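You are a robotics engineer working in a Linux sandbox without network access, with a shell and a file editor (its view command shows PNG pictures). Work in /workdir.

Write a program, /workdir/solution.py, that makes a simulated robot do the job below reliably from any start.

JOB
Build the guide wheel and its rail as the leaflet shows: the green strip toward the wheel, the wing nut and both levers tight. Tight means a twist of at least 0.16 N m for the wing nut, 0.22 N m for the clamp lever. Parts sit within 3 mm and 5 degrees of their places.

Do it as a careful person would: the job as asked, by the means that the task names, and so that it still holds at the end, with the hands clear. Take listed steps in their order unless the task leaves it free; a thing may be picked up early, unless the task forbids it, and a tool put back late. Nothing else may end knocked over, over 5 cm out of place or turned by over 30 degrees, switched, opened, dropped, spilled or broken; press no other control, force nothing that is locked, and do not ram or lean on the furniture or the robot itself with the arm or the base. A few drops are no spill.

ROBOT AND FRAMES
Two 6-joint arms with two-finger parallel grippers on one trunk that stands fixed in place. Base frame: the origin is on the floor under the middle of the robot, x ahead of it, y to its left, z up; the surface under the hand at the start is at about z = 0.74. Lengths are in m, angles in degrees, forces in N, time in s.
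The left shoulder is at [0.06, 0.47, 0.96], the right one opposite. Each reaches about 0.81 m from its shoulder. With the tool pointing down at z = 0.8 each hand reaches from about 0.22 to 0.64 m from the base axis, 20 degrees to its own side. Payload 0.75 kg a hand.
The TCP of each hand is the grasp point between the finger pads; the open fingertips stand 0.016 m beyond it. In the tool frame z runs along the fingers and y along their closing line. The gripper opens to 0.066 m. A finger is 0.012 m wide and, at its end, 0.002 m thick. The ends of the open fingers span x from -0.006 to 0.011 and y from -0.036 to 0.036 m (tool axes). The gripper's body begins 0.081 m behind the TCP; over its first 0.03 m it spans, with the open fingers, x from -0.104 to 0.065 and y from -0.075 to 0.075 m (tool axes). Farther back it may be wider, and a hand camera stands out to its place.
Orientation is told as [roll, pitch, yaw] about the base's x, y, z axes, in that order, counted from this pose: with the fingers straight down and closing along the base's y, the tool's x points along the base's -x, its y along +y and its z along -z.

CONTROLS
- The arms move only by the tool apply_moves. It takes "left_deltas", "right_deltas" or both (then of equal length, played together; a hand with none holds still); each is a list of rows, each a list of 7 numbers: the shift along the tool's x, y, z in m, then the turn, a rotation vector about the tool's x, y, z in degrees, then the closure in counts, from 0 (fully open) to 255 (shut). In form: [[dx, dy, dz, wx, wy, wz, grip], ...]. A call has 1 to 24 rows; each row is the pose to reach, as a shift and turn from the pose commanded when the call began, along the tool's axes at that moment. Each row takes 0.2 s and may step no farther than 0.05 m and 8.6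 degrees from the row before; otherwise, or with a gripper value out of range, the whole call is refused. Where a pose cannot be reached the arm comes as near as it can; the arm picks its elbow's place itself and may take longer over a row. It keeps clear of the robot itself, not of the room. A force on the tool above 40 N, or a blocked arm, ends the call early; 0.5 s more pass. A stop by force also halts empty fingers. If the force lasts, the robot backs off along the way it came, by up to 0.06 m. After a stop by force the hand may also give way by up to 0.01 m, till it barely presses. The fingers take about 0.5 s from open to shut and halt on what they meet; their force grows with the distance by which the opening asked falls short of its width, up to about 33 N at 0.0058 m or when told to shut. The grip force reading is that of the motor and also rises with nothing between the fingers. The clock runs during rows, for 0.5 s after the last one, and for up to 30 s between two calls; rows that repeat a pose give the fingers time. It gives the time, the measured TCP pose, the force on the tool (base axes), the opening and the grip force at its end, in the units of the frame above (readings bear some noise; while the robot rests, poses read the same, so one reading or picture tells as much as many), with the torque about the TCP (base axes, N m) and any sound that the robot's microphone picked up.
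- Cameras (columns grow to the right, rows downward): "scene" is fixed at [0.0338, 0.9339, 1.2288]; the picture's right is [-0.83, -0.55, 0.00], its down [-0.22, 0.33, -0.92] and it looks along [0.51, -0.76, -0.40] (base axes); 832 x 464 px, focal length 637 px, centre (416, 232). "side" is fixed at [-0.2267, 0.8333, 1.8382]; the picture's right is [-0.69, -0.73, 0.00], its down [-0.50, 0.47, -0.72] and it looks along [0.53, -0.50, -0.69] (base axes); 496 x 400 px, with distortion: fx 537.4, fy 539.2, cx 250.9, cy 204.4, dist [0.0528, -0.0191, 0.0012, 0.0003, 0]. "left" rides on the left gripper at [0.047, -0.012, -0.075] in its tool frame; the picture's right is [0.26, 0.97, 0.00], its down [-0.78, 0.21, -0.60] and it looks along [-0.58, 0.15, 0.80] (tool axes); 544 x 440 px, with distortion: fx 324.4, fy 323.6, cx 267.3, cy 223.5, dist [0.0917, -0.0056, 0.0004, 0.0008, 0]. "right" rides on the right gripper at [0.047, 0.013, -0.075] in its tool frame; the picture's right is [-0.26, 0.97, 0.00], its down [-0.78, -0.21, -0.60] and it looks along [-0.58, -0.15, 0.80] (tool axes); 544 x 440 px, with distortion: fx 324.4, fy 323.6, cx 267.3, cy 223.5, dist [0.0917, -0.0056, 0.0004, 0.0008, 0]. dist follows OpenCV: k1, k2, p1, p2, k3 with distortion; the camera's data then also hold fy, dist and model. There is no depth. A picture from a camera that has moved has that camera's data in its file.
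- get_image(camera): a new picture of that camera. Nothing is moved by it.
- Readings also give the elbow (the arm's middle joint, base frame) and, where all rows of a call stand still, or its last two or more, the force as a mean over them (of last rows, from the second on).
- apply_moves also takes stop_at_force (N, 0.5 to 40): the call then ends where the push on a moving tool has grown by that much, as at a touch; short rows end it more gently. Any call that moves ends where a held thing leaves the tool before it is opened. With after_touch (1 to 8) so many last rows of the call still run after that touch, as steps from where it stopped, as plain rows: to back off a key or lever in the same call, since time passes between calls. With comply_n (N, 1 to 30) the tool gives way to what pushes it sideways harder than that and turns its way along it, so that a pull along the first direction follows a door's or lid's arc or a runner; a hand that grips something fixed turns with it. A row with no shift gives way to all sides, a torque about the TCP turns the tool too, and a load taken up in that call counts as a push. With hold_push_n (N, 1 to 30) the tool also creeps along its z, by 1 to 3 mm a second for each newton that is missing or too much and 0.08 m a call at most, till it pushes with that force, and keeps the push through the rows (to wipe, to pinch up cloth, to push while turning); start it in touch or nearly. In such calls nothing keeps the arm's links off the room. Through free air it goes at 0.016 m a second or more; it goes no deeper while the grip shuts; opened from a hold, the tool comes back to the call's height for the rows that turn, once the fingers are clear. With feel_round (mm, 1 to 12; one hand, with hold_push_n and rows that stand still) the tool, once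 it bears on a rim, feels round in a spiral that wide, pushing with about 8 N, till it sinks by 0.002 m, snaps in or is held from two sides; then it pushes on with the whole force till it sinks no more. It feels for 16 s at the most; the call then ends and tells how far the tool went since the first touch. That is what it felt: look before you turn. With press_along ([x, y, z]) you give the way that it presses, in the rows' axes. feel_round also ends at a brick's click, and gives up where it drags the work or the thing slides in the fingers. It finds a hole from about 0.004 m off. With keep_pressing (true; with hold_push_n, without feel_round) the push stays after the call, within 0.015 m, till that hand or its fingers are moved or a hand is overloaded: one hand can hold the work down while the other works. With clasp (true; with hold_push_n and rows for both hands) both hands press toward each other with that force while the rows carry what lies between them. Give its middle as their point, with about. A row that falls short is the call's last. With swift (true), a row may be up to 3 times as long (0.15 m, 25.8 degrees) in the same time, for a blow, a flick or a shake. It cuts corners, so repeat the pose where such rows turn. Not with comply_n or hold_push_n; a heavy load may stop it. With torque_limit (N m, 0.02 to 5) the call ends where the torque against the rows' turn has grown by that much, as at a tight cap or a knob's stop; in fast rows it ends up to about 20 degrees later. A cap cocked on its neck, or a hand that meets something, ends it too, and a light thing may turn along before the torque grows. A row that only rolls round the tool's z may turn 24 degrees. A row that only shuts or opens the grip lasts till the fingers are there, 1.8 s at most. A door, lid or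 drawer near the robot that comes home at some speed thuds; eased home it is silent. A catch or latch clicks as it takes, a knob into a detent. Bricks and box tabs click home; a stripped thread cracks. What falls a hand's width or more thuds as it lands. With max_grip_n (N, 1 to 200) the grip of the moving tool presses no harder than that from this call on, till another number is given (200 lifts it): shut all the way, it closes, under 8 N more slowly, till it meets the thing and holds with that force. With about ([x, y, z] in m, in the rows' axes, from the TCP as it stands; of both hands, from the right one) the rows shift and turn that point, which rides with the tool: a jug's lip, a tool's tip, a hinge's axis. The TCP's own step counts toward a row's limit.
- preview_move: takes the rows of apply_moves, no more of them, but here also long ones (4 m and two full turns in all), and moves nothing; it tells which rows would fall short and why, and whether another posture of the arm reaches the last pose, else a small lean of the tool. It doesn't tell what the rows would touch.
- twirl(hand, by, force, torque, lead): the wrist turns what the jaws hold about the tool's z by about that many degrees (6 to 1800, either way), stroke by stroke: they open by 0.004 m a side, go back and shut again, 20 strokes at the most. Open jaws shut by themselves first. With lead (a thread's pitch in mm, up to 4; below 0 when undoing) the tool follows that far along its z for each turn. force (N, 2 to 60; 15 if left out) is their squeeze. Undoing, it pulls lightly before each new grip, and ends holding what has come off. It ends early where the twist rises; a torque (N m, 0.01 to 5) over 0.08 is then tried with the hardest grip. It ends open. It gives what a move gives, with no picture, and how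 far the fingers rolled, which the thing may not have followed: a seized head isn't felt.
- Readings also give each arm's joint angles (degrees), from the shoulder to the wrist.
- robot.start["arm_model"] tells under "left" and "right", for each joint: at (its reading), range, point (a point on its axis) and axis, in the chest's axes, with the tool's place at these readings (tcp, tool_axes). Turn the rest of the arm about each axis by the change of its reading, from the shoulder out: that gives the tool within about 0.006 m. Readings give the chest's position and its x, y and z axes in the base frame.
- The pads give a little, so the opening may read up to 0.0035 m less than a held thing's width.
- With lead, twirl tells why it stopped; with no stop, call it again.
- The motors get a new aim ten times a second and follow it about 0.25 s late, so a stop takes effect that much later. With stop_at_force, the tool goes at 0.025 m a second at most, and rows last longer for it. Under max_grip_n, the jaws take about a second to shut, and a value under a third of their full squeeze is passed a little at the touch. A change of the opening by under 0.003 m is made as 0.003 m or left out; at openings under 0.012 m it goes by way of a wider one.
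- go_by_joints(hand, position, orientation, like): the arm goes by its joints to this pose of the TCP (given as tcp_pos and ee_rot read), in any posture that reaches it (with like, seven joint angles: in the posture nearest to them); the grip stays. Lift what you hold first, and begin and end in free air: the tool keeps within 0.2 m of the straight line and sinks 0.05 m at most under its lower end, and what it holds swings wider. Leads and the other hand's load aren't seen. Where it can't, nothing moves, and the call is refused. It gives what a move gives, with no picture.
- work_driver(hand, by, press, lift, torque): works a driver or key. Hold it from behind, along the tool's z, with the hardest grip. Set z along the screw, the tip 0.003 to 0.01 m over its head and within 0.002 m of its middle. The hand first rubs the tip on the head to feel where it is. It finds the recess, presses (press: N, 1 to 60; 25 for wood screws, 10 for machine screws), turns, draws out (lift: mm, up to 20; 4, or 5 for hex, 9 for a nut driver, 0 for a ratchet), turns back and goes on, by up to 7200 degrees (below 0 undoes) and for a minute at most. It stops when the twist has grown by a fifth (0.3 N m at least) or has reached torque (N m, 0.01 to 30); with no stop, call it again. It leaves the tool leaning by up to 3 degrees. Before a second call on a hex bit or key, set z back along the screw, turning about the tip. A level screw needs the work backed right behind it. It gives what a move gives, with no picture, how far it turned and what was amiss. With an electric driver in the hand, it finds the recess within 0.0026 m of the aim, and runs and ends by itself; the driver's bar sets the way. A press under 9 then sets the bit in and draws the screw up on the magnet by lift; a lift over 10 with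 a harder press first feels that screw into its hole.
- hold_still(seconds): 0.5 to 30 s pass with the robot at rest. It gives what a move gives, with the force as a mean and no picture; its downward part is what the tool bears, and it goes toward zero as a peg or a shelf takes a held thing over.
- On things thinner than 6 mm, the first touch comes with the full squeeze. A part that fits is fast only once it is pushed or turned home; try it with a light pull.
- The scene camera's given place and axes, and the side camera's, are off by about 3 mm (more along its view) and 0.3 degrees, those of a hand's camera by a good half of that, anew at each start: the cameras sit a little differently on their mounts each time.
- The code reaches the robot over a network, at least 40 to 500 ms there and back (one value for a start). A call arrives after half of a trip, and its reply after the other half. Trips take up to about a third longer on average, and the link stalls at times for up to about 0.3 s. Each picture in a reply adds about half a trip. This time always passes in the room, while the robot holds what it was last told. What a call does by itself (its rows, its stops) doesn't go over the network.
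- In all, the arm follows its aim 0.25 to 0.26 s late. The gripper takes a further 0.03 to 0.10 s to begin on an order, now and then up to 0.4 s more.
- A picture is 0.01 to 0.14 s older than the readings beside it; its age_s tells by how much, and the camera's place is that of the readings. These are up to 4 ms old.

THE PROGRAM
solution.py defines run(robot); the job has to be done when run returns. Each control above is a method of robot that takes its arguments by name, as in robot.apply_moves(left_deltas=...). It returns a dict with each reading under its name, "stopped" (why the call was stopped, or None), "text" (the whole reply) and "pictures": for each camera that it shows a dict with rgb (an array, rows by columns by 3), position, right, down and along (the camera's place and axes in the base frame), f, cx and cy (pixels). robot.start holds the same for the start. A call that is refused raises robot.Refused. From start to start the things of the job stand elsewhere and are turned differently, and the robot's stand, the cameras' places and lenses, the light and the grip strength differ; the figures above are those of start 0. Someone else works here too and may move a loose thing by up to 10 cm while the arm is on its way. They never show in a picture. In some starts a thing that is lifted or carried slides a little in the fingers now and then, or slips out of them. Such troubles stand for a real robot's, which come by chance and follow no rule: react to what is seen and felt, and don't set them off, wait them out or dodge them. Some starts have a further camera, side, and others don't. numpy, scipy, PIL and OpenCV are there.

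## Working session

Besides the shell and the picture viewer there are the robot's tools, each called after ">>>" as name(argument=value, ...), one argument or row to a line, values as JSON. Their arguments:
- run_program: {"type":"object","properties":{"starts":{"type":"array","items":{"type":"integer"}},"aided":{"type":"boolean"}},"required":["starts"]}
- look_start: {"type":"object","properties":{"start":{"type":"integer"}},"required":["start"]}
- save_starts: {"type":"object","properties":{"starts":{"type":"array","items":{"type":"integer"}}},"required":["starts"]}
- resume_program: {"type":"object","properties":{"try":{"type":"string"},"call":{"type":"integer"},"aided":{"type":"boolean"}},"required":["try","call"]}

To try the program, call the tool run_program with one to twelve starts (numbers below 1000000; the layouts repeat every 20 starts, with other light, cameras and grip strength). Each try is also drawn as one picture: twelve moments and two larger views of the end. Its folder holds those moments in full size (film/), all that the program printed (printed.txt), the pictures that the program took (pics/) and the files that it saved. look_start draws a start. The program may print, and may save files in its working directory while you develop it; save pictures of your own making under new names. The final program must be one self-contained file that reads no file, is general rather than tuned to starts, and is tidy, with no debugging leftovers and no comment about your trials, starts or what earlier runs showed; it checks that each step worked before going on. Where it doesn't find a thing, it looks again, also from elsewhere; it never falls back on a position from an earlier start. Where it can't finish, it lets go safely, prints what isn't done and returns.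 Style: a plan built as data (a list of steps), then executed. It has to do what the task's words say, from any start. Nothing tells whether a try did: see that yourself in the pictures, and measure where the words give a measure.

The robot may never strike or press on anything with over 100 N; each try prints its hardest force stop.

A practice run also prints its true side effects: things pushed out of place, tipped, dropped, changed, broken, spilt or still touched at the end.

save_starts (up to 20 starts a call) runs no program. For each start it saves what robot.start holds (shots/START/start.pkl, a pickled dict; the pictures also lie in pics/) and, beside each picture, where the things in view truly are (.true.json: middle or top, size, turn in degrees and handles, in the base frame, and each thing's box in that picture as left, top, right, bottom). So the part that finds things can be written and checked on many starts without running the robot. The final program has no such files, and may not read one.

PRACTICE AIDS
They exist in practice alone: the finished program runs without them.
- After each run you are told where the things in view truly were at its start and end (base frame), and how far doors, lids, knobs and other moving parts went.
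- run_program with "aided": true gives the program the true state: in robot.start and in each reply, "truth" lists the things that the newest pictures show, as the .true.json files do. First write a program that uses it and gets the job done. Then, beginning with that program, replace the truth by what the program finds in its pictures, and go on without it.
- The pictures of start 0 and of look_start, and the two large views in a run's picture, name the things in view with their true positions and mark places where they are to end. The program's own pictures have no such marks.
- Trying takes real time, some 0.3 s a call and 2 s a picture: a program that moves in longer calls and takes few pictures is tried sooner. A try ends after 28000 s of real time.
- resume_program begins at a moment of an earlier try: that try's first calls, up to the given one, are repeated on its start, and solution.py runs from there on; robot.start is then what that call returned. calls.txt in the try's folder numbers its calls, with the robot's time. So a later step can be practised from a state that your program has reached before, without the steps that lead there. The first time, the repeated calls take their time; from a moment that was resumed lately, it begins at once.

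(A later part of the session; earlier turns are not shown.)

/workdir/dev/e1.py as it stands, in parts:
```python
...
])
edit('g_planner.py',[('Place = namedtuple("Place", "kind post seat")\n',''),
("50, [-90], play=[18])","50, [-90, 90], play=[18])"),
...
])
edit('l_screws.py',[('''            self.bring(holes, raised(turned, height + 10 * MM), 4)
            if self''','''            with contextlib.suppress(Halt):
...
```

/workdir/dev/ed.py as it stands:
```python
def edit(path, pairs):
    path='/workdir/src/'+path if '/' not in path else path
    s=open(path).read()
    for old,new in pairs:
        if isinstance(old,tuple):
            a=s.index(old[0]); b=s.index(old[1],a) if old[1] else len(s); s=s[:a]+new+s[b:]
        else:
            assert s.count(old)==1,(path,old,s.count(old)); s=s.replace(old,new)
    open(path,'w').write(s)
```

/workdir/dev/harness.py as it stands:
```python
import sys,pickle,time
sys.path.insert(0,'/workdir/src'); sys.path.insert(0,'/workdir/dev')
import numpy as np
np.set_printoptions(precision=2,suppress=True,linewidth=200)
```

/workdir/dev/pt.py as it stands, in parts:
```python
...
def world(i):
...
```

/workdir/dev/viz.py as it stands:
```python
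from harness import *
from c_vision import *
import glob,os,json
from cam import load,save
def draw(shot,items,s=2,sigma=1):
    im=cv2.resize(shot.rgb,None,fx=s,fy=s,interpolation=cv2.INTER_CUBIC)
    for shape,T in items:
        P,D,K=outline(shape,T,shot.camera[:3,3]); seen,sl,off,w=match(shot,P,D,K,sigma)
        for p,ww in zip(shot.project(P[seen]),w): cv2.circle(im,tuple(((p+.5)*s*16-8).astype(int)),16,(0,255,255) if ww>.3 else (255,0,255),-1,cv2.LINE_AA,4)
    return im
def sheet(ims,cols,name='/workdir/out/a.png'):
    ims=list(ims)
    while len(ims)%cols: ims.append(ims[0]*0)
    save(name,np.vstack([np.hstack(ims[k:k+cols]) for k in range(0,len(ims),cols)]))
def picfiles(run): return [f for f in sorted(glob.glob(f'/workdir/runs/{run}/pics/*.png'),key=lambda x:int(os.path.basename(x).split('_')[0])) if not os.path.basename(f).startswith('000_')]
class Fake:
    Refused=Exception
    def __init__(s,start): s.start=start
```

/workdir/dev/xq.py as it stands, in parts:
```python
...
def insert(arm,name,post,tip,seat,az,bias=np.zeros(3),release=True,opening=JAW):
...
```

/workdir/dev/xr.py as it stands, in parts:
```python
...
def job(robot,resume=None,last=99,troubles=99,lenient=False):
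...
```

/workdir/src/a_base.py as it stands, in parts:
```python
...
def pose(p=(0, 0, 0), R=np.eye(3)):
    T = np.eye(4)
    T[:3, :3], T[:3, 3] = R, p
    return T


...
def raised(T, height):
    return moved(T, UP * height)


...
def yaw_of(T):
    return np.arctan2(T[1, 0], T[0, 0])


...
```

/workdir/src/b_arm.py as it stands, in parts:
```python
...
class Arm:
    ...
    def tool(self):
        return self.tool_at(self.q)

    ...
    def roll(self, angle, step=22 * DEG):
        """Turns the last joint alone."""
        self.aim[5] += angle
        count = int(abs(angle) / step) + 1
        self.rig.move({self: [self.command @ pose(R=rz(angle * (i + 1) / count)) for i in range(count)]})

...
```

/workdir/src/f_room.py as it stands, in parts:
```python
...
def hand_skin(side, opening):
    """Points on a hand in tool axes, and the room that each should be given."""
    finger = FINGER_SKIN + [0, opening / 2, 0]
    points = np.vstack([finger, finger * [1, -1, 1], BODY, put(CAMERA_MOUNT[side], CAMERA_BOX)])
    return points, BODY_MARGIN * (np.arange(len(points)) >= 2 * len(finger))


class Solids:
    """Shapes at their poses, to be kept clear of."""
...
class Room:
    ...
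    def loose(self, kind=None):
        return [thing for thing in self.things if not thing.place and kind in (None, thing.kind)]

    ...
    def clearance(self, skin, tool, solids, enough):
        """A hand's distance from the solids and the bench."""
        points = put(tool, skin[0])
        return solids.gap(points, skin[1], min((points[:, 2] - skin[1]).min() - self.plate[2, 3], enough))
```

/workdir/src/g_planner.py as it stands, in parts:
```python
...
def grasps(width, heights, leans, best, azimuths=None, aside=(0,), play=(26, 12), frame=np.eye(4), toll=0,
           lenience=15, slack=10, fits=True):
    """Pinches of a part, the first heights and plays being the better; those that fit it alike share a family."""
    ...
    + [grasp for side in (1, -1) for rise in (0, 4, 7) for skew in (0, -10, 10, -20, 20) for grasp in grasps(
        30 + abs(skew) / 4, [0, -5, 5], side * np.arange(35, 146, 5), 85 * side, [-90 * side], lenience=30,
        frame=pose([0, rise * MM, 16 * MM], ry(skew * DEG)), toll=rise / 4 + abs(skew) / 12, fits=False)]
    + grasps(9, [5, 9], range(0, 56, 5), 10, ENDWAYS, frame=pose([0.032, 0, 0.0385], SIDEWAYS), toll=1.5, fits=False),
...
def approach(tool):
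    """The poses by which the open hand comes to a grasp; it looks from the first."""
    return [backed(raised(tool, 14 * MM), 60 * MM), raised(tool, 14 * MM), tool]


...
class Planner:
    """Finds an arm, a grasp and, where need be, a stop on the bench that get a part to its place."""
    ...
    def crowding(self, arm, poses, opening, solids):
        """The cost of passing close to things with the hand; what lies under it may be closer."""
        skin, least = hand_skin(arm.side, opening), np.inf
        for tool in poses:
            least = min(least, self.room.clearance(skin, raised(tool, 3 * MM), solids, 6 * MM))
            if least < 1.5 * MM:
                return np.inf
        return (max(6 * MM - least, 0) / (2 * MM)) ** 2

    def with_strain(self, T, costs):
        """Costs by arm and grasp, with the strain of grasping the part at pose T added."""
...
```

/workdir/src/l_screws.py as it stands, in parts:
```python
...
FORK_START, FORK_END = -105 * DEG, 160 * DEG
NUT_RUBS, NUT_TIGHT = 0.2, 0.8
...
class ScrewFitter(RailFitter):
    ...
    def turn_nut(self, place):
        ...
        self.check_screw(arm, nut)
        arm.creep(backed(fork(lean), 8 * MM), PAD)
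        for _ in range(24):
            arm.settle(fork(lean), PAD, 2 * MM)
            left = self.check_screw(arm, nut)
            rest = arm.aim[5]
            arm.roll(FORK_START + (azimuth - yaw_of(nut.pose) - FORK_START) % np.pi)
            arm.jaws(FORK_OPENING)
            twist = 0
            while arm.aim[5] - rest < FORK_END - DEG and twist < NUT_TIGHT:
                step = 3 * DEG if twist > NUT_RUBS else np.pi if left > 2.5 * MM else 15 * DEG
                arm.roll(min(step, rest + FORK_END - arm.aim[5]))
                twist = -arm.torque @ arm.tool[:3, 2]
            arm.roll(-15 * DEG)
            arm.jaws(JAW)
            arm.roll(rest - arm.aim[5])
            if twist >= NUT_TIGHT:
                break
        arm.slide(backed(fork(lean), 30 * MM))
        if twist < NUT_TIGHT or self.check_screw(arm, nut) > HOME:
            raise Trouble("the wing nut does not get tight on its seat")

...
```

```bash
cd /workdir/dev; cat > q15.py <<'E'
from pt import *
c=world(int(sys.argv[1])); room=c.room
lev=max(room.loose('lever'),key=lambda t:t.pose[2,3]); print(lev.pose[:3,3],yaw_of(lev.pose)/DEG, 'leaflet',room.leaflet[:3,3],yaw_of(room.leaflet)/DEG)
P=Planner(room,c.arms,lev,room.loose()); T=lev.pose
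costs=P.with_strain(T,np.tile(P.tolls,(2,1)))
names=['plate','boss','axle','axle2','studL','studR']
out=[]
for a,row in zip(P.arms,costs):
    for j in np.flatnonzero(np.isfinite(row)):
        g=P.grasps[j]; skin=hand_skin(a.side,g.opening); worst=[]
        for n,s in [*[(n,Solids([([p],room.plate)])) for n,p in zip(names,FIXTURES)],('leaf',Solids([(LEAFLET,room.leaflet)])),('self',Solids([(lev.shape,T)]))]:
            worst.append((min(room.clearance(skin,raised(t,3*MM),s,.006) for t in approach(T@g.hold)),n))
        out.append((min(worst)[0],a.side,j,row[j],g.width,g.opening,[(round(w*1e3,1),n) for w,n in sorted(worst)[:2]],np.degrees(np.arccos(-(T@g.hold)[2,2]))))
out.sort(key=lambda o:-o[0])
print(len(out))
for o in out[:25]: print(o[1:3],'cost %.1f w %.0f o %.0f'%(o[3],o[4]*1e3,o[5]*1e3),[(float(a),b) for a,b in o[6]],'lean %.0f'%o[7])
E
python3 q15.py 15; python3 q15.py 18
```

```text
[ 0.64 -0.08  0.76] 155.82561822066975 leaflet [0.72 0.19 0.74] -3.0
170
('right', np.int64(3962)) cost 9.4 w 35 o 47 [(0.8, 'studR'), (3.8, 'self')] lean 45
('right', np.int64(2581)) cost 8.1 w 35 o 47 [(0.6, 'studR'), (3.3, 'self')] lean 40
('right', np.int64(3939)) cost 8.2 w 35 o 61 [(0.5, 'studR'), (1.4, 'self')] lean 45
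('right', np.int64(1548)) cost 8.5 w 32 o 58 [(0.5, 'studR'), (2.7, 'self')] lean 50
('right', np.int64(3272)) cost 8.8 w 35 o 47 [(0.5, 'studR'), (3.6, 'self')] lean 45
('right', np.int64(3271)) cost 8.9 w 35 o 47 [(0.3, 'studR'), (3.9, 'self')] lean 40
('right', np.int64(858)) cost 8.0 w 32 o 58 [(0.3, 'studR'), (2.7, 'self')] lean 50
('right', np.int64(167)) cost 8.1 w 32 o 58 [(0.2, 'studR'), (3.0, 'self')] lean 45
('right', np.int64(466)) cost 7.7 w 35 o 47 [(0.2, 'self'), (0.6, 'studR')] lean 45
('right', np.int64(1156)) cost 8.4 w 35 o 47 [(0.2, 'self'), (0.4, 'studR')] lean 45
('right', np.int64(2582)) cost 7.9 w 35 o 47 [(0.2, 'studR'), (3.4, 'self')] lean 45
('right', np.int64(1846)) cost 9.0 w 35 o 47 [(0.1, 'studR'), (0.2, 'self')] lean 45
('right', np.int64(190)) cost 9.3 w 32 o 44 [(0.1, 'studR'), (4.2, 'self')] lean 45
('right', np.int64(3961)) cost 9.5 w 35 o 47 [(0.1, 'studR'), (4.0, 'self')] lean 40
('right', np.int64(3938)) cost 8.3 w 35 o 61 [(0.0, 'studR'), (1.6, 'self')] lean 40
('right', np.int64(857)) cost 8.7 w 32 o 58 [(-0.1, 'studR'), (3.0, 'self')] lean 45
('right', np.int64(168)) cost 7.3 w 32 o 58 [(-0.1, 'studR'), (2.7, 'self')] lean 50
('right', np.int64(880)) cost 9.9 w 32 o 44 [(-0.2, 'studR'), (4.2, 'self')] lean 45
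('right', np.int64(1847)) cost 9.7 w 35 o 47 [(-0.2, 'studR'), (-0.1, 'self')] lean 50
('right', np.int64(3248)) cost 7.7 w 35 o 61 [(-0.3, 'studR'), (1.6, 'self')] lean 40
('right', np.int64(1547)) cost 9.2 w 32 o 58 [(-0.4, 'studR'), (3.0, 'self')] lean 45
('right', np.int64(513)) cost 8.8 w 35 o 47 [(-0.4, 'studR'), (3.3, 'self')] lean 50
('right', np.int64(2305)) cost 9.8 w 32 o 44 [(-0.4, 'studR'), (4.1, 'self')] lean 40
('right', np.int64(1570)) cost 10.4 w 32 o 44 [(-0.4, 'studR'), (4.2, 'self')] lean 45
('right', np.int64(1157)) cost 9.0 w 35 o 47 [(-0.5, 'studR'), (-0.1, 'self')] lean 50
[ 0.65 -0.12  0.76] 161.82561822066975 leaflet [0.73 0.08 0.74] 3.0
242
('right', np.int64(4617)) cost 13.9 w 9 o 21 [(2.3, 'self'), (5.0, 'axle2')] lean 47
('right', np.int64(1200)) cost 8.3 w 35 o 47 [(1.1, 'studR'), (3.5, 'self')] lean 35
('right', np.int64(858)) cost 7.3 w 32 o 58 [(1.1, 'studR'), (2.7, 'self')] lean 50
('right', np.int64(881)) cost 8.5 w 32 o 44 [(1.0, 'studR'), (3.9, 'self')] lean 50
('right', np.int64(1548)) cost 7.9 w 32 o 58 [(0.9, 'studR'), (2.7, 'self')] lean 50
('right', np.int64(1890)) cost 8.9 w 35 o 47 [(0.9, 'studR'), (3.6, 'self')] lean 35
('right', np.int64(2283)) cost 6.3 w 32 o 58 [(0.8, 'studR'), (4.8, 'axle')] lean 45
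('right', np.int64(168)) cost 6.6 w 32 o 58 [(0.8, 'studR'), (2.7, 'self')] lean 50
('right', np.int64(4377)) cost 13.7 w 9 o 21 [(0.8, 'self'), (1.7, 'axle2')] lean 47
('right', np.int64(191)) cost 7.8 w 32 o 44 [(0.8, 'studR'), (3.9, 'self')] lean 50
('right', np.int64(1571)) cost 9.1 w 32 o 44 [(0.7, 'studR'), (3.9, 'self')] lean 50
('right', np.int64(1154)) cost 9.0 w 35 o 47 [(0.6, 'studR'), (0.8, 'self')] lean 35
('right', np.int64(2973)) cost 7.1 w 32 o 58 [(0.5, 'studR'), (6.0, 'axle')] lean 45
('right', np.int64(2306)) cost 7.5 w 32 o 44 [(0.5, 'studR'), (4.1, 'self')] lean 45
('right', np.int64(1845)) cost 8.1 w 35 o 47 [(0.5, 'self'), (0.5, 'studR')] lean 40
('right', np.int64(1844)) cost 9.6 w 35 o 47 [(0.5, 'studR'), (0.8, 'self')] lean 35
('right', np.int64(2996)) cost 8.3 w 32 o 44 [(0.5, 'studR'), (4.2, 'self')] lean 45
('right', np.int64(3271)) cost 7.8 w 35 o 47 [(0.4, 'studR'), (3.9, 'self')] lean 40
('right', np.int64(3616)) cost 8.5 w 32 o 58 [(0.3, 'studR'), (2.0, 'self')] lean 40
('right', np.int64(3663)) cost 7.7 w 32 o 58 [(0.3, 'studR'), (6.0, 'axle')] lean 45
('right', np.int64(3639)) cost 9.7 w 32 o 44 [(0.2, 'studR'), (3.3, 'self')] lean 40
('right', np.int64(3686)) cost 8.9 w 32 o 44 [(0.2, 'studR'), (4.6, 'self')] lean 45
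('right', np.int64(3961)) cost 8.5 w 35 o 47 [(0.2, 'studR'), (4.0, 'self')] lean 40
('right', np.int64(1156)) cost 7.5 w 35 o 47 [(0.2, 'self'), (0.5, 'studR')] lean 45
('right', np.int64(1846)) cost 8.2 w 35 o 47 [(0.2, 'self'), (0.7, 'studR')] lean 45
```

```bash
cd /workdir; cat > solution.py <<'E'
import sys; sys.path.insert(0,'/workdir/dev')
from xr import *
def run(robot): job(robot,troubles=3,last=6)
E
```

```text
(no output)
```

>>> run_program(
  starts=[1,8],
)

```text
start 1: the program ran to its end; ended at 536 s after 431 calls; force stops 0; side effects: none; picture: runs/044_start1/film.png
truly, at the start (base frame, m): bronze bush middle [0.505, -0.484, 0.747], turned 120.0 degrees; wheel disc middle [0.492, 0.289, 0.765], turned -103.0 degrees; wheel tyre middle [0.765, 0.254, 0.758], turned 116.0 degrees; wheel hub middle [0.553, 0.521, 0.759], turned 110.0 degrees; ball bearing middle [0.412, -0.514, 0.748], turned 119.0 degrees; black spacer middle [0.64, 0.201, 0.746], turned -174.0 degrees; guide rail middle [0.408, -0.152, 0.748], turned 104.0 degrees; post sleeve middle [0.543, -0.222, 0.761], turned 30.0 degrees; post sleeve middle [0.663, -0.497, 0.761], turned -7.0 degrees; wing nut middle [0.36, 0.237, 0.752], turned 108.0 degrees; clamp lever middle [0.723, -0.207, 0.752], turned 92.0 degrees; clamp lever middle [0.681, -0.385, 0.752], turned -28.0 degrees
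truly, at the end (base frame, m): bronze bush middle [0.53, -0.01, 0.771], turned -126.0 degrees; wheel disc middle [0.53, -0.01, 0.803], turned 136.0 degrees; wheel tyre middle [0.531, -0.011, 0.799], turned 47.0 degrees; wheel hub middle [0.531, -0.011, 0.816], turned -22.0 degrees; ball bearing middle [0.412, -0.514, 0.748], turned 119.0 degrees; black spacer middle [0.64, 0.201, 0.746], turned -174.0 degrees; guide rail middle [0.408, -0.152, 0.748], turned 104.0 degrees; post sleeve middle [0.543, -0.222, 0.761], turned 30.0 degrees; post sleeve middle [0.663, -0.497, 0.761], turned -7.0 degrees; wing nut middle [0.36, 0.237, 0.752], turned 108.0 degrees; clamp lever middle [0.723, -0.207, 0.752], turned 92.0 degrees; clamp lever middle [0.681, -0.385, 0.752], turned -28.0 degrees; leaflet middle [0.907, -0.054, 0.873], turned -95.0 degrees
put the bush on the axle: the bush is not where it was
done

start 8: the program ran to its end; ended at 618 s after 478 calls; force stops 0; side effects: none; picture: runs/044_start8/film.png
truly, at the start (base frame, m): bronze bush middle [0.371, -0.316, 0.747], turned 131.0 degrees; wheel disc middle [0.514, 0.172, 0.765], turned -91.0 degrees; wheel tyre middle [0.701, 0.26, 0.758], turned 41.0 degrees; wheel hub middle [0.532, 0.4, 0.759], turned -24.0 degrees; ball bearing middle [0.367, -0.404, 0.748], turned 31.0 degrees; black spacer middle [0.41, 0.005, 0.746], turned -166.0 degrees; guide rail middle [0.565, -0.344, 0.748], turned -6.0 degrees; post sleeve middle [0.406, -0.542, 0.761], turned -64.0 degrees; post sleeve middle [0.621, -0.437, 0.761], turned -30.0 degrees; wing nut middle [0.416, 0.311, 0.752], turned 1.0 degrees; clamp lever middle [0.691, -0.261, 0.752], turned 113.0 degrees; clamp lever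 middle [0.598, -0.573, 0.752], turned 94.0 degrees
truly, at the end (base frame, m): bronze bush middle [0.53, -0.11, 0.771], turned -113.0 degrees; wheel disc middle [0.53, -0.11, 0.803], turned -94.0 degrees; wheel tyre middle [0.53, -0.11, 0.799], turned 42.0 degrees; wheel hub middle [0.53, -0.11, 0.816], turned -52.0 degrees; ball bearing middle [0.367, -0.404, 0.748], turned 31.0 degrees; black spacer middle [0.41, 0.005, 0.746], turned -166.0 degrees; guide rail middle [0.565, -0.344, 0.748], turned -6.0 degrees; post sleeve middle [0.406, -0.542, 0.761], turned -64.0 degrees; post sleeve middle [0.621, -0.437, 0.761], turned -30.0 degrees; wing nut middle [0.416, 0.311, 0.752], turned 1.0 degrees; clamp lever middle [0.691, -0.261, 0.752], turned 113.0 degrees; clamp lever middle [0.598, -0.573, 0.752], turned 94.0 degrees; leaflet middle [0.884, -0.054, 0.873], turned -96.0 degrees
put the hub on the axle: the hub is not where it was
done
```

```bash
cd /workdir; ls runs | tail -3
```

```text
043_start15
044_start1
044_start8
```

```bash
cd /workdir/runs; for r in 044_start1 044_start8; do grep -E "^STEP|TROUBLE" $r/log.txt | cut -c1-150; ls -la --time-style=full-iso $r | awk '{print $7,$9}' | cut -c1-8,19- | tr '\n' ' '; echo; ls $r/pics | wc -l; done; for r in 042_start*; do echo $r $(stat -c %y $r/s00.pkl $r/log.txt | cut -c12-19) $(wc -l < $r/calls.txt); done
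```

```text
STEP 0 calibrate the arms on the base plate cpu 2
STEP 1 find the parts cpu 7
STEP 2 put the bush on the axle cpu 42
TROUBLE n239 put the bush on the axle the bush is not where it was < check_lying:24 come_to:69 take:97 fetch:182 thread:245
STEP 3 make way for the wheel cpu 50
STEP 4 put the disc on the axle cpu 50
STEP 5 put the tyre on the axle cpu 61
STEP 6 put the hub on the axle cpu 70
  17:09:45 . 16:58:16 .. 00:00:00 calls.txt 17:09:45 film 00:00:00 film.png 17:09:19 log.txt 17:09:18 pics 17:09:19 pics.pkl 17:09:19 printed.txt 17:00:06 s00.pkl 17:02:53 s01.pkl 17:05:05 s02.pkl 17:05:07 s03.pkl 17:06:40 s04.pkl 17:07:57 s05.pkl 17:09:19 s06.pkl 17:09:19 shots.pkl 16:58:16 solution.py 
142
STEP 0 calibrate the arms on the base plate cpu 2
STEP 1 find the parts cpu 7
STEP 2 put the bush on the axle cpu 41
STEP 3 make way for the wheel cpu 47
STEP 4 put the disc on the axle cpu 47
STEP 5 put the tyre on the axle cpu 69
STEP 6 put the hub on the axle cpu 78
TROUBLE n386 put the hub on the axle the hub is not where it was < check_lying:24 come_to:65 take:97 shift:131 fetch:185
  17:11:46 . 16:58:16 .. 00:00:00 calls.txt 17:11:46 film 00:00:00 film.png 17:11:21 log.txt 17:11:20 pics 17:11:21 pics.pkl 17:11:21 printed.txt 16:59:41 s00.pkl 17:02:25 s01.pkl 17:03:45 s02.pkl 17:03:46 s03.pkl 17:06:27 s04.pkl 17:08:30 s05.pkl 17:11:21 s06.pkl 17:11:21 shots.pkl 16:58:14 solution.py 
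166
042_start1 15:54:28 16:03:07 270
042_start12 15:54:43 16:35:06 1400
042_start15 15:54:21 16:29:24 1281
042_start2 15:55:12 16:03:22 253
042_start3 15:55:18 16:34:59 1407
042_start4 15:54:53 16:19:13 867
042_start5 15:54:19 16:23:17 1038
042_start7 15:54:24 16:17:45 839
042_start8 15:54:33 16:03:34 283
042_start9 15:54:43 16:24:10 1007
```

```bash
cd /workdir/dev; ./st 044_start1 4 0 70
```

```text
STEP 4 put the disc on the axle cpu 50
PLAN disc axle 1.5 ('left', (38, 40, 0, None), 32, False)
go travel r n307 [4. -21. 33. 2. 81. 5.] [0.29 -0.45 1.] |F| 9 
go travel l n308 [-22. 23. -22. 0. 102. 3.] [0.46 0.31 1.02] |F| 15 
 glance s49 1 0.00
go travel l n311 [-31. 35. -23. 17. 97. -60.] [0.48 0.28 0.93] |F| 13 
go travel l n312 [-40. 48. -24. 34. 91. -124.] [0.49 0.25 0.85] |F| 15 
 see 7 s50 lying disc 0.81/195 [-0. -0.2 -0.7] [-0. 0. -0.2] at [501.5 290.5 740.8] yaw -1
jaws l n315 t362 tcp [496.4 249.8 845.6] err [1.7 -1.1 0.1] [-0.2 -0.2 -0.2] F [-10.5, 9.4, 2.4] w579 
come_to l n316 t363 tcp [500.5 289.3 800.] err [-0.6 0.3 0.7] [-0.3 0.1 0.2] F [1.6, -1.8, 4.1] w579 
 see 8 s51 lying disc 0.72/270 [-0.2 0. -0.1] [0.1 -0.4 0.2] at [501.6 290.1 741.] yaw -1
come_to l n319 t366 tcp [499. 290.4 791.1] err [-2.3 1.7 -1.5] [0.3 0.7 0.2] F [-8.3, 5.5, 4.1] w579 
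settle l n320 t367 tcp [504.5 287.1 787.5] err [3.2 -1.6 2.] [0. -0.1 -0.] F [-3.6, 2.4, 3.8] w579 
settle l n321 t368 tcp [501.4 288.3 784.5] err [0.1 -0.5 -1.] [0.2 0.1 0.1] F [9.5, -7.8, -4.0] w579 
jaws l n322 t369 tcp [500.4 288.6 783.3] err [-0.9 -0.1 -2.2] [-0. -0. 0.] F [13.2, -10.2, 0.3] w317 
lift l n323 t370 tcp [499.3 290.1 811.7] err [-1.1 1.5 -1.8] [0.7 0.2 -0.1] F [11.6, -7.8, -14.0] w317 part [499.5 292.3 29.4]
 see 9 s52 hold disc 0.62/222 [-0. 0. -0.4] [-0. -0.1 -0.4] at [499.4 292. 769.3] yaw -1
carry l n326 t381 tcp [532. 39.9 977.7] err [-6.8 47.4 42.2] [-0.4 -0.5 18.8] F [-11.1, 12.9, -6.8] w317 part [534. 39. 195.]
carry l n327 t386 tcp [539.3 -8.3 945.3] err [0.4 -0.8 9.8] [-0.8 -0.7 -0.2] F [0.7, 0.1, -0.1] w317 part [541. -10. 162.7]
 see 10 s53 hold disc 0.59/223 [0. -0. -0.4] [0.1 -0. -0.1] at [541.3 -9.8 902.] yaw -121
enter l n330 t392 tcp [539.6 -7.8 935.2] err [0.8 -0.4 9.6] [-0.8 -0.6 -0.3] F [0.6, -0.2, 0.9] w317 part [541.3 -9.5 152.6]
enter l n331 t392 tcp [539.2 -7.7 926.5] err [0.4 -0.3 6.8] [-0.8 -0.6 -0.4] F [1.1, -0.4, 0.4] w317 part [541. -9.4 143.8]
enter l n332 t394 tcp [538.5 -6.9 917.7] err [-0.2 0.5 3.] [-0.8 -0.6 -0.3] F [0.4, -0.3, 0.6] w317 part [540.3 -8.6 135.]
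sink l n333 t395 tcp [538.6 -7.1 905.2] err [-0.1 0.3 1.6] [-0.8 -0.6 -0.4] F [1.4, -0.5, 0.5] w317 part [540.4 -8.8 122.6]
sink l n334 t396 tcp [538.6 -7.4 895.4] err [-0.2 0. 2.2] [-0.9 -0.7 -0.4] F [0.2, 0.0, 3.3] w317 part [540.4 -9.2 112.8]
sink l n335 t397 tcp [539.1 -7.8 886.1] err [0.3 -0.3 2.6] [-0.9 -1. -0.1] F [2.1, -1.7, 0.5] w317 part [541.1 -9.5 103.5]
sink l n336 t398 tcp [539.1 -7.8 877.8] err [0.4 -0.3 3.6] [-0.9 -1.1 -0.2] F [4.7, -4.4, 1.2] w317 part [541.3 -9.6 95.2]
sink l n337 t400 tcp [539.2 -7.9 876.1] err [0.4 -0.4 10.2] [-1. -1.3 -0.3] F [-5.0, 5.2, 8.4] w317 part [541.5 -9.7 93.5]
go relax l n339 [-46. 51. -25. 12. 25. -13.] [0.54 -0.01 0.85] |F| 11 
FEEL left [-0.6 0.5 -55.3] it sank and bears again, or is held from two sides; the comm then [-0.68 0.53 -55.3]
go relax l n340 [-46. 51. -25. 12. 25. -13.] [0.54 -0.01 0.84] |F| 5 
jaws l n341 t411 tcp [538.3 -6.5 820.7] err [-0.1 0.8 -0.1] [0.3 0. 0.1] F [-5.6, 6.7, -1.2] w416 part [540.7 -8.2 38.]
release l n342 t413 tcp [507.9 17.7 879.2] err [0.5 -0.3 -0.4] [-0.2 0. -0.1] F [13.2, -12.9, -4.0] w416 
jaws l n343 t415 tcp [507.5 17.8 879.4] err [-0. -0.2 -0.2] [0.2 -0.2 -0.] F [7.6, -8.9, -5.1] w656 
 see 11 s54 post disc 0.74/185 [0.2 0.2 -0.4] [0.4 0.2 -0.7] at [540.4 -8.3 778.2] yaw -121
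checkpoint s04 346
STEP 5 put the tyre on the axle cpu 61
PLAN tyre axle 5.5 ('left', (33, 50, 44.6, None), 18, False)
go travel l n347 [-32. 39. -28. 6. 53. -5.] [0.6 0.16 0.93] |F| 18 
go travel l n348 [-32. 40. -28. 7. 53. -6.] [0.6 0.15 0.95] |F| 11 
go travel l n349 [-32. 39. -44. 6. 53. -5.] [0.64 0.13 1.07] |F| 6 
go travel l n350 [-32. 39. -44. 6. 52. -5.] [0.64 0.13 1.04] |F| 3 
go travel l n351 [-17. 41. -44. 0. 80. 3.] [0.62 0.3 0.98] |F| 2 
 glance s55 1 0.00
go travel l n354 [-18. 49. -28. 35. 34. -40.] [0.72 0.32 0.86] |F| 5 
go travel l n355 [-18. 52. -24. 44. 22. -51.] [0.72 0.3 0.83] |F| 4 
 see 12 s56 lying tyre 0.82/149 [0. -0. -0.1] [0.7 0.5 0.4] at [774.5 257.3 740.9] yaw -0
jaws l n358 t432 tcp [724.3 300.9 829.7] err [-1. -0.4 -2.6] [0.1 0.4 -0.1] F [1.4, -0.9, 3.1] w366 
come_to l n359 t434 tcp [772.4 302.7 795.] err [0.5 0.8 0.9] [0.2 -0.3 0.] F [-19.3, 6.6, 5.6] w366 
 see 13 s57 lying tyre 0.62/120 [0.1 0.2 0.4] [-0.9 -0.1 0.] at [773.7 257.2 740.9] yaw 0
come_to l n362 t436 tcp [771.1 302.2 785.9] err [0.2 0.5 -1.3] [0.2 -0.1 0.1] F [-18.3, 8.4, 5.6] w366 
settle l n363 t437 tcp [771.2 299.7 782.] err [0.3 -2. 1.8] [-0.1 0.1 -0.2] F [-18.8, 6.9, 6.0] w366 
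jaws l n364 t439 tcp [771.8 300.5 782.3] err [0.9 -1.2 2.2] [0.1 -0.2 -0.2] F [-3.5, 2.0, 4.5] w179 
lift l n365 t440 tcp [770.1 301.1 808.5] err [-1.7 0.7 -4.1] [0.5 0.2 -0.1] F [20.1, -6.6, -13.2] w179 part [771.8 256.9 26.7]
 see 14 s58 hold tyre 0.75/69 [0. -0.2 0.2] [0.9 -0.2 0.] at [772.8 256.8 767.1] yaw 1
carry l n368 t450 tcp [659.1 127.5 923.4] err [78. 118.3 -6.7] [-0.1 -0.8 28.8] F [8.1, -4.6, -9.1] w179 part [632.1 92.2 141.7]
carry l n369 t452 tcp [580.4 9.1 934.1] err [-0.7 -0.1 4.] [-0.1 -0.6 -0.2] F [1.0, -0.6, 2.6] w178 part [539.6 -8.7 152.5]
 see 15 s59 hold tyre 0.85/68 [-0.1 -0. 0.1] [0.3 -0.4 -0.1] at [539.6 -8.9 891.5] yaw -70
enter l n372 t457 tcp [579.9 8.8 927.5] err [-1.2 -0.4 3.1] [-0.2 -0.5 0.1] F [1.3, -1.0, 3.0] w178 part [539.2 -9.2 145.8]
enter l n373 t458 tcp [580.5 9.5 919.1] err [-0.6 0.3 0.8] [-0.2 -0.8 -0.5] F [2.0, -0.2, 3.0] w178 part [539.9 -8. 137.2]
enter l n374 t459 tcp [580.9 9.1 913.7] err [-0.2 -0.1 0.4] [-0.2 -0.8 -0.5] F [2.1, -1.0, 3.0] w178 part [540.3 -8.4 131.8]
sink l n375 t460 tcp [581.4 8.9 903.] err [0.3 -0.3 0.6] [-0.1 -0.7 -0.4] F [1.8, -1.2, 1.5] w178 part [540.7 -8.6 121.1]
sink l n376 t462 tcp [581.7 10.4 890.2] err [0.6 1.2 -0.4] [0.1 -0.5 -0.1] F [1.1, 0.2, 2.3] w178 part [541. -7.3 108.4]
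sink l n377 t463 tcp [582.3 10. 878.8] err [1.2 0.8 1.] [0.1 -0.6 -0.] F [2.0, -0.9, 2.7] w178 part [541.7 -7.7 96.9]
sink l n378 t464 tcp [581.6 8.7 866.6] err [0.5 -0.5 0.3] [-0.1 -0.4 -0.3] F [-0.2, 0.5, 2.2] w178 part [540.8 -9. 84.9]
sink l n379 t465 tcp [581.8 9.1 855.7] err [0.8 -0.1 1.4] [-0.1 -0.5 -0.2] F [1.8, -0.6, 1.8] w178 part [541.1 -8.6 73.9]
sink l n380 t466 tcp [581. 9.6 842.6] err [-0. 0.4 -0.8] [0. -0.4 -0.2] F [-2.5, 1.8, 2.9] w178 part [540.3 -8. 60.8]
sink l n381 t468 tcp [581. 10. 828.7] err [-0.1 0.7 -1.6] [0.1 -0.3 -0.2] F [-5.2, 3.6, 2.5] w178 part [540.1 -7.6 47.]
sink l n382 t469 tcp [581.4 9.1 823.3] err [0.3 -0.1 4.6] [-0.3 -0.2 -0.3] F [-19.4, 14.8, 7.1] w178 part [540.4 -8.6 41.8]
go relax l n383 [-34. 59. -37. -51. 38. 74.] [0.58 0.01 0.84] |F| 12 
jaws l n384 t471 tcp [581.3 9.3 823.2] err [-0.1 0.2 -0.1] [0.2 0.2 0.1] F [-1.0, 1.3, -0.2] w248 part [540.2 -8.3 41.8]
```

```bash
cd /workdir/dev; python3 - <<'E'
from ed import edit
edit('g_planner.py',[("""            if least < 1.5 * MM:
                return np.inf
        return (max(6 * MM - least, 0) / (2 * MM)) ** 2
""","""            if least < 0:
                return np.inf
        return (max(6 * MM - least, 0) / (2 * MM)) ** 2 + 10 * max(2 - least / MM, 0)
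"""),
("""[0, -5, 5], side * np.arange(35, 146, 5), 85 * side, [-90 * side], lenience=30,
        frame=""","""[0, -5, 5], side * np.arange(35, 146, 5), 85 * side, [-90 * side], lenience=30,
        play=(26, 12, 7), frame=""")])
E
python3 q15.py 15 | head -8; (python3 pt.py 15 & python3 pt.py 18; wait)
```

```text
[ 0.64 -0.08  0.76] 155.82561822066975 leaflet [0.72 0.19 0.74] -3.0
255
('right', np.int64(5940)) cost 10.6 w 35 o 42 [(0.9, 'studR'), (1.9, 'self')] lean 45
('right', np.int64(2766)) cost 10.2 w 35 o 42 [(0.9, 'studR'), (1.0, 'self')] lean 45
('right', np.int64(5917)) cost 9.4 w 35 o 47 [(0.8, 'studR'), (3.8, 'self')] lean 45
('right', np.int64(4905)) cost 10.0 w 35 o 42 [(0.7, 'studR'), (1.6, 'self')] lean 45
('right', np.int64(1731)) cost 9.6 w 35 o 42 [(0.7, 'studR'), (1.0, 'self')] lean 45
('right', np.int64(3846)) cost 8.1 w 35 o 47 [(0.6, 'studR'), (3.3, 'self')] lean 40
18 bus 0.4 r29 ^175/-26 | r46 ^138/-50 lev>(-4,-48) | dis 0.5 l29 ^240/-51 | tyr -0.8 l35 ^175/-25 | hub 0.0 l25 ^175/-47 | bea 0.3 l29 ^200/-43 | spa 0.3 l19 ^175/-55 | nut 0.5 l19 ^175/-59 | r8 ^48/20 lev>(-11,-36) | sle 0.0 l25 ^170/-42 | sle 0.2 r29 ^153/-44 | r10 ^170/-32 rai>(-14,0) roll 0 | lev 5.3 r25 ^138/-48 lev>(-11,12) lev 1.7 l35 ^128/-16 crank r43 d10 | lev 1.8 r35 ^128/-30 crank r43 d10 | 62s
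15 bus 0.5 r29 ^175/-45 | | dis 0.4 l19 ^175/-37 | tyr -0.6 l35 ^175/-28 | hub 0.2 l19 ^175/-37 | bea 0.1 r25 ^175/-62 | spa 0.3 l25 ^175/-25 | nut 3.9 l10 ^80/-40 nut>(-14,-8) nut 0.2 l19 ^200/-38 | r39 ^138/-61 lev>(-11,-42) | sle 0.1 l19 JOINTS | sle 0.4 r25 ^128/-50 | r10 ^55/-32 rai>(-14,0) roll 0 | lev 5.6 r10 ^48/-17 lev>(-11,-12) lev 2.9 l35 ^193/-27 crank r46 d10 | lev 4.8 r8 ^48/-11 lev>(-14,-30) lev 1.7 r35 ^128/-39 crank r43 d10 | 77s
```

```bash
cd /workdir/dev; python3 - <<'E'
from ed import edit
edit('g_planner.py',[("""lenience=30,
        play=(26, 12, 7), frame=""","""lenience=30,
        frame=""")])
E
cd ../runs; for r in 042_start7 042_start9; do echo == $r; grep -n -E "TROUBLE|SOUND|LENIENT" $r/log.txt | sed 's/ T \[[^]]*\]//; s/  */ /g' | cut -c1-230; done; ls 042_start7; grep -il slip 042_start7/* 2>/dev/null
```

```text
== 042_start7
228:TROUBLE n286 put the hub on the axle stopped (left hand): the held thing left the tool; the commanded pose is now the measured one < go:128 travel:61 offer:223 thread:232 attempt:71
236:LENIENT the hub is not seen on its post
248:TROUBLE n306 put the bearing on the axle the bearing is not where it was < check_lying:24 come_to:69 take:97 fetch:167 thread:230
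399:TROUBLE n479 tighten the wing nut stopped in row 3 (left hand): the held thing left the tool; the commanded pose is now the measured one < send:221 send:158 roll:165 turn_nut:75 attempt:71
613:TROUBLE n745 put a sleeve on the right stud something has been moved < glance:167 take:94 shift:132 fetch:170 thread:230
695:TROUBLE n839 put the rail on the studs stopped (right hand): the held thing left the tool; the commanded pose is now the measured one < go:128 travel:61 lay:117 shift:133 ready_rail:75
== 042_start9
112:TROUBLE n157 put the bush on the axle stopped in row 4 (right hand): the held thing left the tool; the commanded pose is now the measured one < send:221 play:228 play:152 slide:155 lift:89
137:TROUBLE n188 put the bush on the axle stopped in row 4 (right hand): the held thing left the tool; the commanded pose is now the measured one < send:221 play:228 play:152 slide:155 lift:89
384:LENIENT the spacer is not seen on its post
623:TROUBLE n723 make way for the rail the fingers do not hold the lever as they should < shut:78 take:98 shift:132 lay_aside:146 clear_way:36
647:TROUBLE n756 make way for the rail the lever is not seen well in the fingers < check_hold:38 take:101 shift:132 lay_aside:146 clear_way:36
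871:TROUBLE n1007 start the left lever the fingers do not hold the lever as they should < shut:78 take:98 shift:132 fetch:170 start_thread:30
calls.txt
film
film.png
log.txt
pics
pics.pkl
printed.txt
s00.pkl
s01.pkl
s02.pkl
s03.pkl
s04.pkl
s05.pkl
s06.pkl
s07.pkl
s08.pkl
s09.pkl
s10.pkl
s11.pkl
s12.pkl
shots.pkl
solution.py
```

```bash
cd /workdir/dev; ./lg 042_start9 100,140; echo; ./lg 042_start7 220,236;echo; ./lg 042_start7 388,404; echo; ./lg 042_start7 685,696
```

```text
PLAN bush axle 0.6 ('right', (14, 30, 0, None), 32, False)
go travel r n145 [13. 27. -10. -11. 90. 69.] [0.48 -0.41 0.94] |F| 12 
go travel r n146 [35. 26. 17. -24. 69. 140.] [0.39 -0.34 0.83] |F| 12 
 see 0 s38 lying bush 0.69/87 [0. -0. 0.] [0. 1. 0.2] sd [0.11 0.42 0.45] at [391.8 -361. 739.1] yaw 0
jaws r n149 t191 tcp [392.3 -331.5 825.2] err [0.5 0.1 -0.3] [-0.1 -0.3 0.2] F [7.6, 5.1, -2.0] w 0.0581 
come_to r n150 t192 tcp [390.4 -360.5 773.8] err [-1.4 0.1 0.1] [0.1 -0. 0.1] F [1.5, 0.6, 3.6] w 0.0581 
 see 1 s39 lying bush 0.69/124 [0.1 -0. 0.1] [-0.4 -0.2 -0.1] sd [0.07 0.22 0.18] at [391.4 -361.2 739.] yaw 0
come_to r n153 t195 tcp [388.3 -361.6 764.5] err [-3.1 -0.7 -2.1] [-0.2 0.7 0.1] F [-5.1, -1.5, 4.5] w 0.0581 
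settle r n154 t196 tcp [393.2 -360.1 760.8] err [1.8 0.8 1.1] [-0.2 0.3 0.3] F [-7.5, -4.1, 5.6] w 0.0581 
jaws r n155 t198 tcp [394.1 -359.7 760.8] err [2.8 1.2 1.1] [-0.2 0.2 0.3] F [-5.1, -2.8, 4.2] w 0.0304 
lift r n156 t200 tcp [395. -360.5 789.5] err [0.9 -0.8 -1.2] [-0.1 0.2 -0.1] F [-0.7, 0.0, 0.7] w 0.0 STOP stopped in row 4 (right hand): the held thing left the tool; the commanded pose is now the pa
go lift r n157 [31. 29. 20. -27. 62. 140.] [0.39 -0.36 0.8] |F| 1 STOP stopped (right hand): the held thing left the tool; the commanded pose is now the measured
TROUBLE n157 put the bush on the axle stopped in row 4 (right hand): the held thing left the tool; the commanded pose is now the measured one < send:221 play:228 play:152 slide:155 lift:89
go release r n158 [31. 29. 20. -27. 62. 140.] [0.39 -0.36 0.8] |F| 2 
jaws r n159 t203 tcp [395.1 -360.6 789.6] err [0.1 -0.1 0.] [-0. -0. 0.] F [1.3, 0.6, 0.5] w 0.0416 part [395. -362.1 27.7]
go release r n160 [31. 28. 20. -27. 64. 139.] [0.39 -0.36 0.81] |F| 7 
go release r n161 [35. 23. 15. -24. 74. 137.] [0.39 -0.33 0.87] |F| 7 
jaws r n162 t207 tcp [394.3 -331.3 853.3] err [-0.9 -1. -2.1] [-0.4 0.1 0.1] F [0.0, 0.2, 1.3] w 0.0656 
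go travel r n163 [33. 6. 18. -11. 82. 68.] [0.34 -0.33 0.94] |F| 13 
go travel r n164 [31. -11. 22. 2. 90. -0.] [0.28 -0.33 1.01] |F| 10 
go travel r n167 [12. -18. 29. 2. 90. -0.] [0.27 -0.42 1.01] |F| 9 
go travel r n170 [15. 6. 3. 2. 92. -0.] [0.4 -0.37 1.02] |F| 12 
 find bush 0.85*0.74 [396. -359. 739.] yaw -0
PLAN bush axle 0.6 ('right', (14, 30, 0, None), 32, False)
go travel r n173 [17. -1. 11. 2. 91. -0.] [0.35 -0.37 1.02] |F| 13 
 glance s43 1 0.12
go travel r n176 [26. 13. 13. -11. 80. 69.] [0.38 -0.35 0.92] |F| 5 
go travel r n177 [35. 27. 15. -24. 70. 139.] [0.39 -0.33 0.83] |F| 5 
 see 2 s44 lying bush 0.65/87 [0. 0. -0.] [0. 1.1 0.3] sd [0.11 0.43 0.47] at [396. -357.7 739.2] yaw -0
jaws r n180 t227 tcp [394.7 -329.2 823.8] err [-1.3 -0.9 -1.7] [-0.1 0.2 -0.] F [-4.6, -3.4, 2.2] w 0.0576 
come_to r n181 t228 tcp [397.4 -356.6 774.3] err [1.4 0.6 0.4] [0. 0.2 0.3] F [3.2, 2.2, 4.0] w 0.0576 
 see 3 s45 lying bush 0.68/124 [0.1 -0. -0.2] [-0.1 0. -0.2] sd [0.08 0.22 0.18] at [395.9 -357.6 739.] yaw -0
come_to r n184 t231 tcp [397.1 -356.9 768.] err [1.3 0.3 1.4] [0.1 -0.2 -0.1] F [-1.2, -0.2, 3.5] w 0.0576 
settle r n185 t232 tcp [396.6 -356.9 759.2] err [0.8 0.4 -0.5] [0.1 -0.2 -0.1] F [-3.2, -0.5, 4.0] w 0.0576 
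jaws r n186 t233 tcp [396.5 -357. 759.] err [0.6 0.3 -0.7] [0.1 -0.2 -0.] F [-3.5, -2.2, 5.1] w 0.0306 
lift r n187 t235 tcp [393.5 -359.2 786.] err [-3. -2.1 -2.9] [-0.2 0.2 -0.1] F [2.4, 1.1, -0.3] w 0.0 STOP stopped in row 4 (right hand): the held thing left the tool; the commanded pose is now the pa
go lift r n188 [31. 30. 20. -27. 62. 141.] [0.39 -0.36 0.79] |F| 1 
TROUBLE n188 put the bush on the axle stopped in row 4 (right hand): the held thing left the tool; the commanded pose is now the measured one < send:221 play:228 play:152 slide:155 lift:89
go release r n189 [31. 30. 20. -27. 62. 141.] [0.39 -0.36 0.79] |F| 1 
jaws r n190 t238 tcp [393.5 -359.2 785.9] err [0.1 -0. -0.1] [0. -0.1 -0.] F [1.3, 1.4, 0.5] w 0.0416 part [393.5 -359.9 25.9]
go release r n191 [31. 28. 20. -27. 63. 140.] [0.39 -0.36 0.81] |F| 8 

 see 16 s57 lying hub 0.66/221 [-0.1 -0.2 0.5] [0.4 0.2 -0.] sd [0.1 0.05 0.08] at [652.9 474.1 741.5] yaw -0
come_to l n279 t382 tcp [652.2 473.1 792.7] err [-0.6 -1.1 -0.4] [-0. -0. -0.4] F [1.1, -0.5, 3.9] w 0.066 
settle l n280 t384 tcp [651.5 473.5 784.9] err [-1.2 -0.7 -1.2] [-0. 0.2 -0.3] F [-3.5, -0.1, 5.0] w 0.066 
jaws l n281 t385 tcp [652. 474.1 784.8] err [-0.8 -0. -1.3] [-0.1 0. -0.2] F [-1.9, 0.3, 5.2] w 0.0512 
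lift l n282 t387 tcp [653.7 473.2 812.] err [1.7 -1. -1.4] [-0.2 0.3 -0.2] F [2.3, -0.2, -8.9] w 0.0512 part [654.4 473. 28.7]
 see 17 s58 hold hub 0.65/190 [0. -0.5 -0.6] [0.6 0.1 -0.] sd [0.11 0.06 0.06] at [655.2 473. 769.3] yaw -1
go travel l n285 [-25. 31. -12. 1. 41. 2.] [0.42 0.04 1.03] |F| 13 STOP stopped (left hand): the held thing left the tool; the commanded pose is now the measured 
go travel l n286 [-25. 31. -12. 1. 41. 3.] [0.6 0.22 0.94] |F| 4 
TROUBLE n286 put the hub on the axle stopped (left hand): the held thing left the tool; the commanded pose is now the measured one < go:128 travel:61 offer:223 thread:232 attempt:71
go release l n287 [-25. 31. -12. 1. 41. 3.] [0.6 0.21 0.94] |F| 3 
jaws l n288 t396 tcp [592.2 226. 918.8] err [-0.2 0.1 0.1] [-0. 0.1 0.1] F [2.9, -0.9, -0.7] w 0.0616 part [596.3 224.2 135.7]
go release l n289 [-25. 30. -14. 0. 43. 3.] [0.6 0.21 0.96] |F| 7 
go release l n290 [-25. 22. -11. 1. 48. 3.] [0.57 0.23 1.01] |F| 17 
jaws l n291 t399 tcp [565.6 240.8 983.9] err [-0.3 2.3 -1.1] [0.3 0.2 0.4] F [11.1, -4.8, -2.3] w 0.066 
go travel l n292 [-50. 18. 5. 2. 46. 1.] [0.38 0.09 0.94] |F| 15 
 see 18 s59 post hub 0.12/147 [0.1 0.1 0.7] [0.2 -0.9 4.5] sd [0.62 0.56 0.73] at [428.5 43.8 801.3] yaw -25
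LENIENT the hub is not seen on its post

roll l n468 t645 tcp [425.4 43.6 887.8] err [-1.1 -3.2 3.] [-0.6 -0.1 0.5] F [3.4, -3.4, -3.0] w 0.0332 
roll l n469 t646 tcp [426.2 44.1 888.1] err [-0.3 -2.7 3.2] [-0.4 -0.4 -0.6] F [1.9, -2.1, -3.1] w 0.0328 
jaws l n470 t647 tcp [426.3 44. 888.8] err [-0.2 -2.8 4.] [-0.5 -0.4 -0.4] F [0.8, -2.0, -4.1] w 0.066 
roll l n471 t649 tcp [427.1 43.6 889.3] err [0.5 -3.2 4.4] [-0.7 -0.6 -0.3] F [4.6, -5.6, -2.7] w 0.066 
settle l n472 t650 tcp [424.8 47.2 885.] err [-1.8 0.4 0.7] [0.1 0. 0.] F [1.2, -1.7, 2.4] w 0.066 
 see 41 s89 post nut 0.42/140 [0.1 0.2 1.9] [-0.1 -0.4 -0.2] sd [0.19 0.15 0.26] at [428.3 44.2 862.3] yaw -164
roll l n475 t655 tcp [424.2 48.8 882.4] err [-2.3 2. -1.9] [0.3 0.5 -0.2] F [-6.4, 6.4, 1.9] w 0.066 
jaws l n476 t657 tcp [424.3 48.5 882.3] err [-2.2 1.8 -2.] [0.2 0.5 0.2] F [-2.1, 2.4, 3.1] w 0.0332 
roll l n477 t659 tcp [430. 51.1 882.] err [3.5 4.4 -2.3] [0.1 0.2 1.5] F [2.2, 0.9, 0.7] w 0.0336 
roll l n478 t661 tcp [429. 49.7 882.7] err [2.5 2.9 -1.6] [-0.6 0.8 5.7] F [0.2, 0.9, 1.9] w 0.0328 STOP stopped in row 3 (left hand): the held thing left the tool; the commanded pose is now the 
go roll l n479 [-50. 39. -25. 1. 64. 156.] [0.43 0.04 0.9] |F| 7 
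TROUBLE n479 tighten the wing nut stopped in row 3 (left hand): the held thing left the tool; the commanded pose is now the measured one < send:221 send:158 roll:165 turn_nut:75 attempt:71
free_hands l n480 t663 tcp [424.8 52.9 910.4] err [-0.8 -0.6 -1.8] [0.3 0.1 -0.1] F [0.8, -1.8, -6.0] w 0.0328 
jaws l n481 t664 tcp [425.5 53. 912.3] err [-0.1 -0.4 0.1] [0.1 0.1 -0.1] F [5.2, -6.2, -4.9] w 0.0656 
go travel l n482 [-50. 37. -26. 2. 68. 104.] [0.43 0.04 0.93] |F| 17 
go travel l n483 [-50. 37. -26. 1. 68. 53.] [0.43 0.04 0.94] |F| 9 
go travel l n484 [-50. 37. -26. 1. 68. 1.] [0.42 0.04 0.93] |F| 11 

jaws r n828 t1119 tcp [490.5 -156.4 832.6] err [-0.2 -0.1 -0.9] [-0.1 0.1 0.] F [-6.7, -3.4, 2.0] w 0.0608 
come_to r n829 t1121 tcp [483.3 -156.5 775.7] err [0.3 -0.1 0.2] [0.2 -0.1 -0.1] F [3.3, 1.3, 3.3] w 0.0608 
 see 68 s144 lying rail 0.86/466 [-0.2 0.1 -0.] [0.1 0.4 -0.4] sd [0.6 0.08 0.15] at [484.8 -151.6 740.6] yaw -177
come_to r n832 t1124 tcp [483.4 -156.2 768.4] err [0.2 -0.3 0.3] [-0.2 -0.1 -0.1] F [-12.8, -9.1, 3.2] w 0.0608 
settle r n833 t1125 tcp [483.1 -155.7 761.7] err [-0.1 0.2 0.6] [-0.2 -0.1 0.2] F [-13.9, -8.4, 4.5] w 0.0608 
jaws r n834 t1127 tcp [484.6 -155. 761.3] err [1.4 1. 0.2] [0.1 -0.5 0.1] F [-10.4, -6.8, 4.4] w 0.0344 
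lift r n835 t1128 tcp [483.7 -155.5 787.6] err [-0.9 -0.5 -3.5] [-0.3 0.5 0.2] F [1.8, 1.3, -11.0] w 0.0344 part [483.7 -151.4 27.]
 see 69 s145 hold rail 0.88/493 [-0.2 -0.2 0.1] [0.7 0.1 -0.3] sd [0.61 0.13 0.14] at [484.7 -151. 767.4] yaw -177
go travel r n838 [34. 46. -33. 4. 79. -152.] [0.5 -0.15 0.88] |F| 4 STOP stopped (right hand): the held thing left the tool; the commanded pose is now the measured
go travel r n839 [34. 46. -33. 4. 79. -152.] [0.51 -0.15 0.88] |F| 6 
TROUBLE n839 put the rail on the studs stopped (right hand): the held thing left the tool; the commanded pose is now the measured one < go:128 travel:61 lay:117 shift:133 ready_rail:75
```

```bash
cd /workdir/dev; python3 - <<'E'
from ed import edit
edit('l_screws.py',[("""            twist = 0
            while arm.aim[5] - rest < FORK_END - DEG and twist < NUT_TIGHT:
                step = 3 * DEG if twist > NUT_RUBS else np.pi if left > 2.5 * MM else 15 * DEG
                arm.roll(min(step, rest + FORK_END - arm.aim[5]))
                twist = -arm.torque @ arm.tool[:3, 2]
            arm.roll(-15 * DEG)
""","""            twist = 0
            with contextlib.suppress(Halt):
                while arm.aim[5] - rest < FORK_END - DEG and twist < NUT_TIGHT:
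                    step = 3 * DEG if twist > NUT_RUBS else np.pi if left > 2.5 * MM else 15 * DEG
                    arm.roll(min(step, rest + FORK_END - arm.aim[5]))
                    twist = -arm.torque @ arm.tool[:3, 2]
                arm.roll(-15 * DEG)
""")])
E
cd /workdir; cat > solution.py <<'E'
import sys; sys.path.insert(0,'/workdir/dev')
from xr import *
def run(robot): job(robot,troubles=7)
E
rm -rf /tmp/src_045; cp -r src /tmp/src_045; df -h /workdir | tail -1; du -sh runs
```

```text
/dev/vda        252G  4.4G   77G   6% /
2.8G	runs
```

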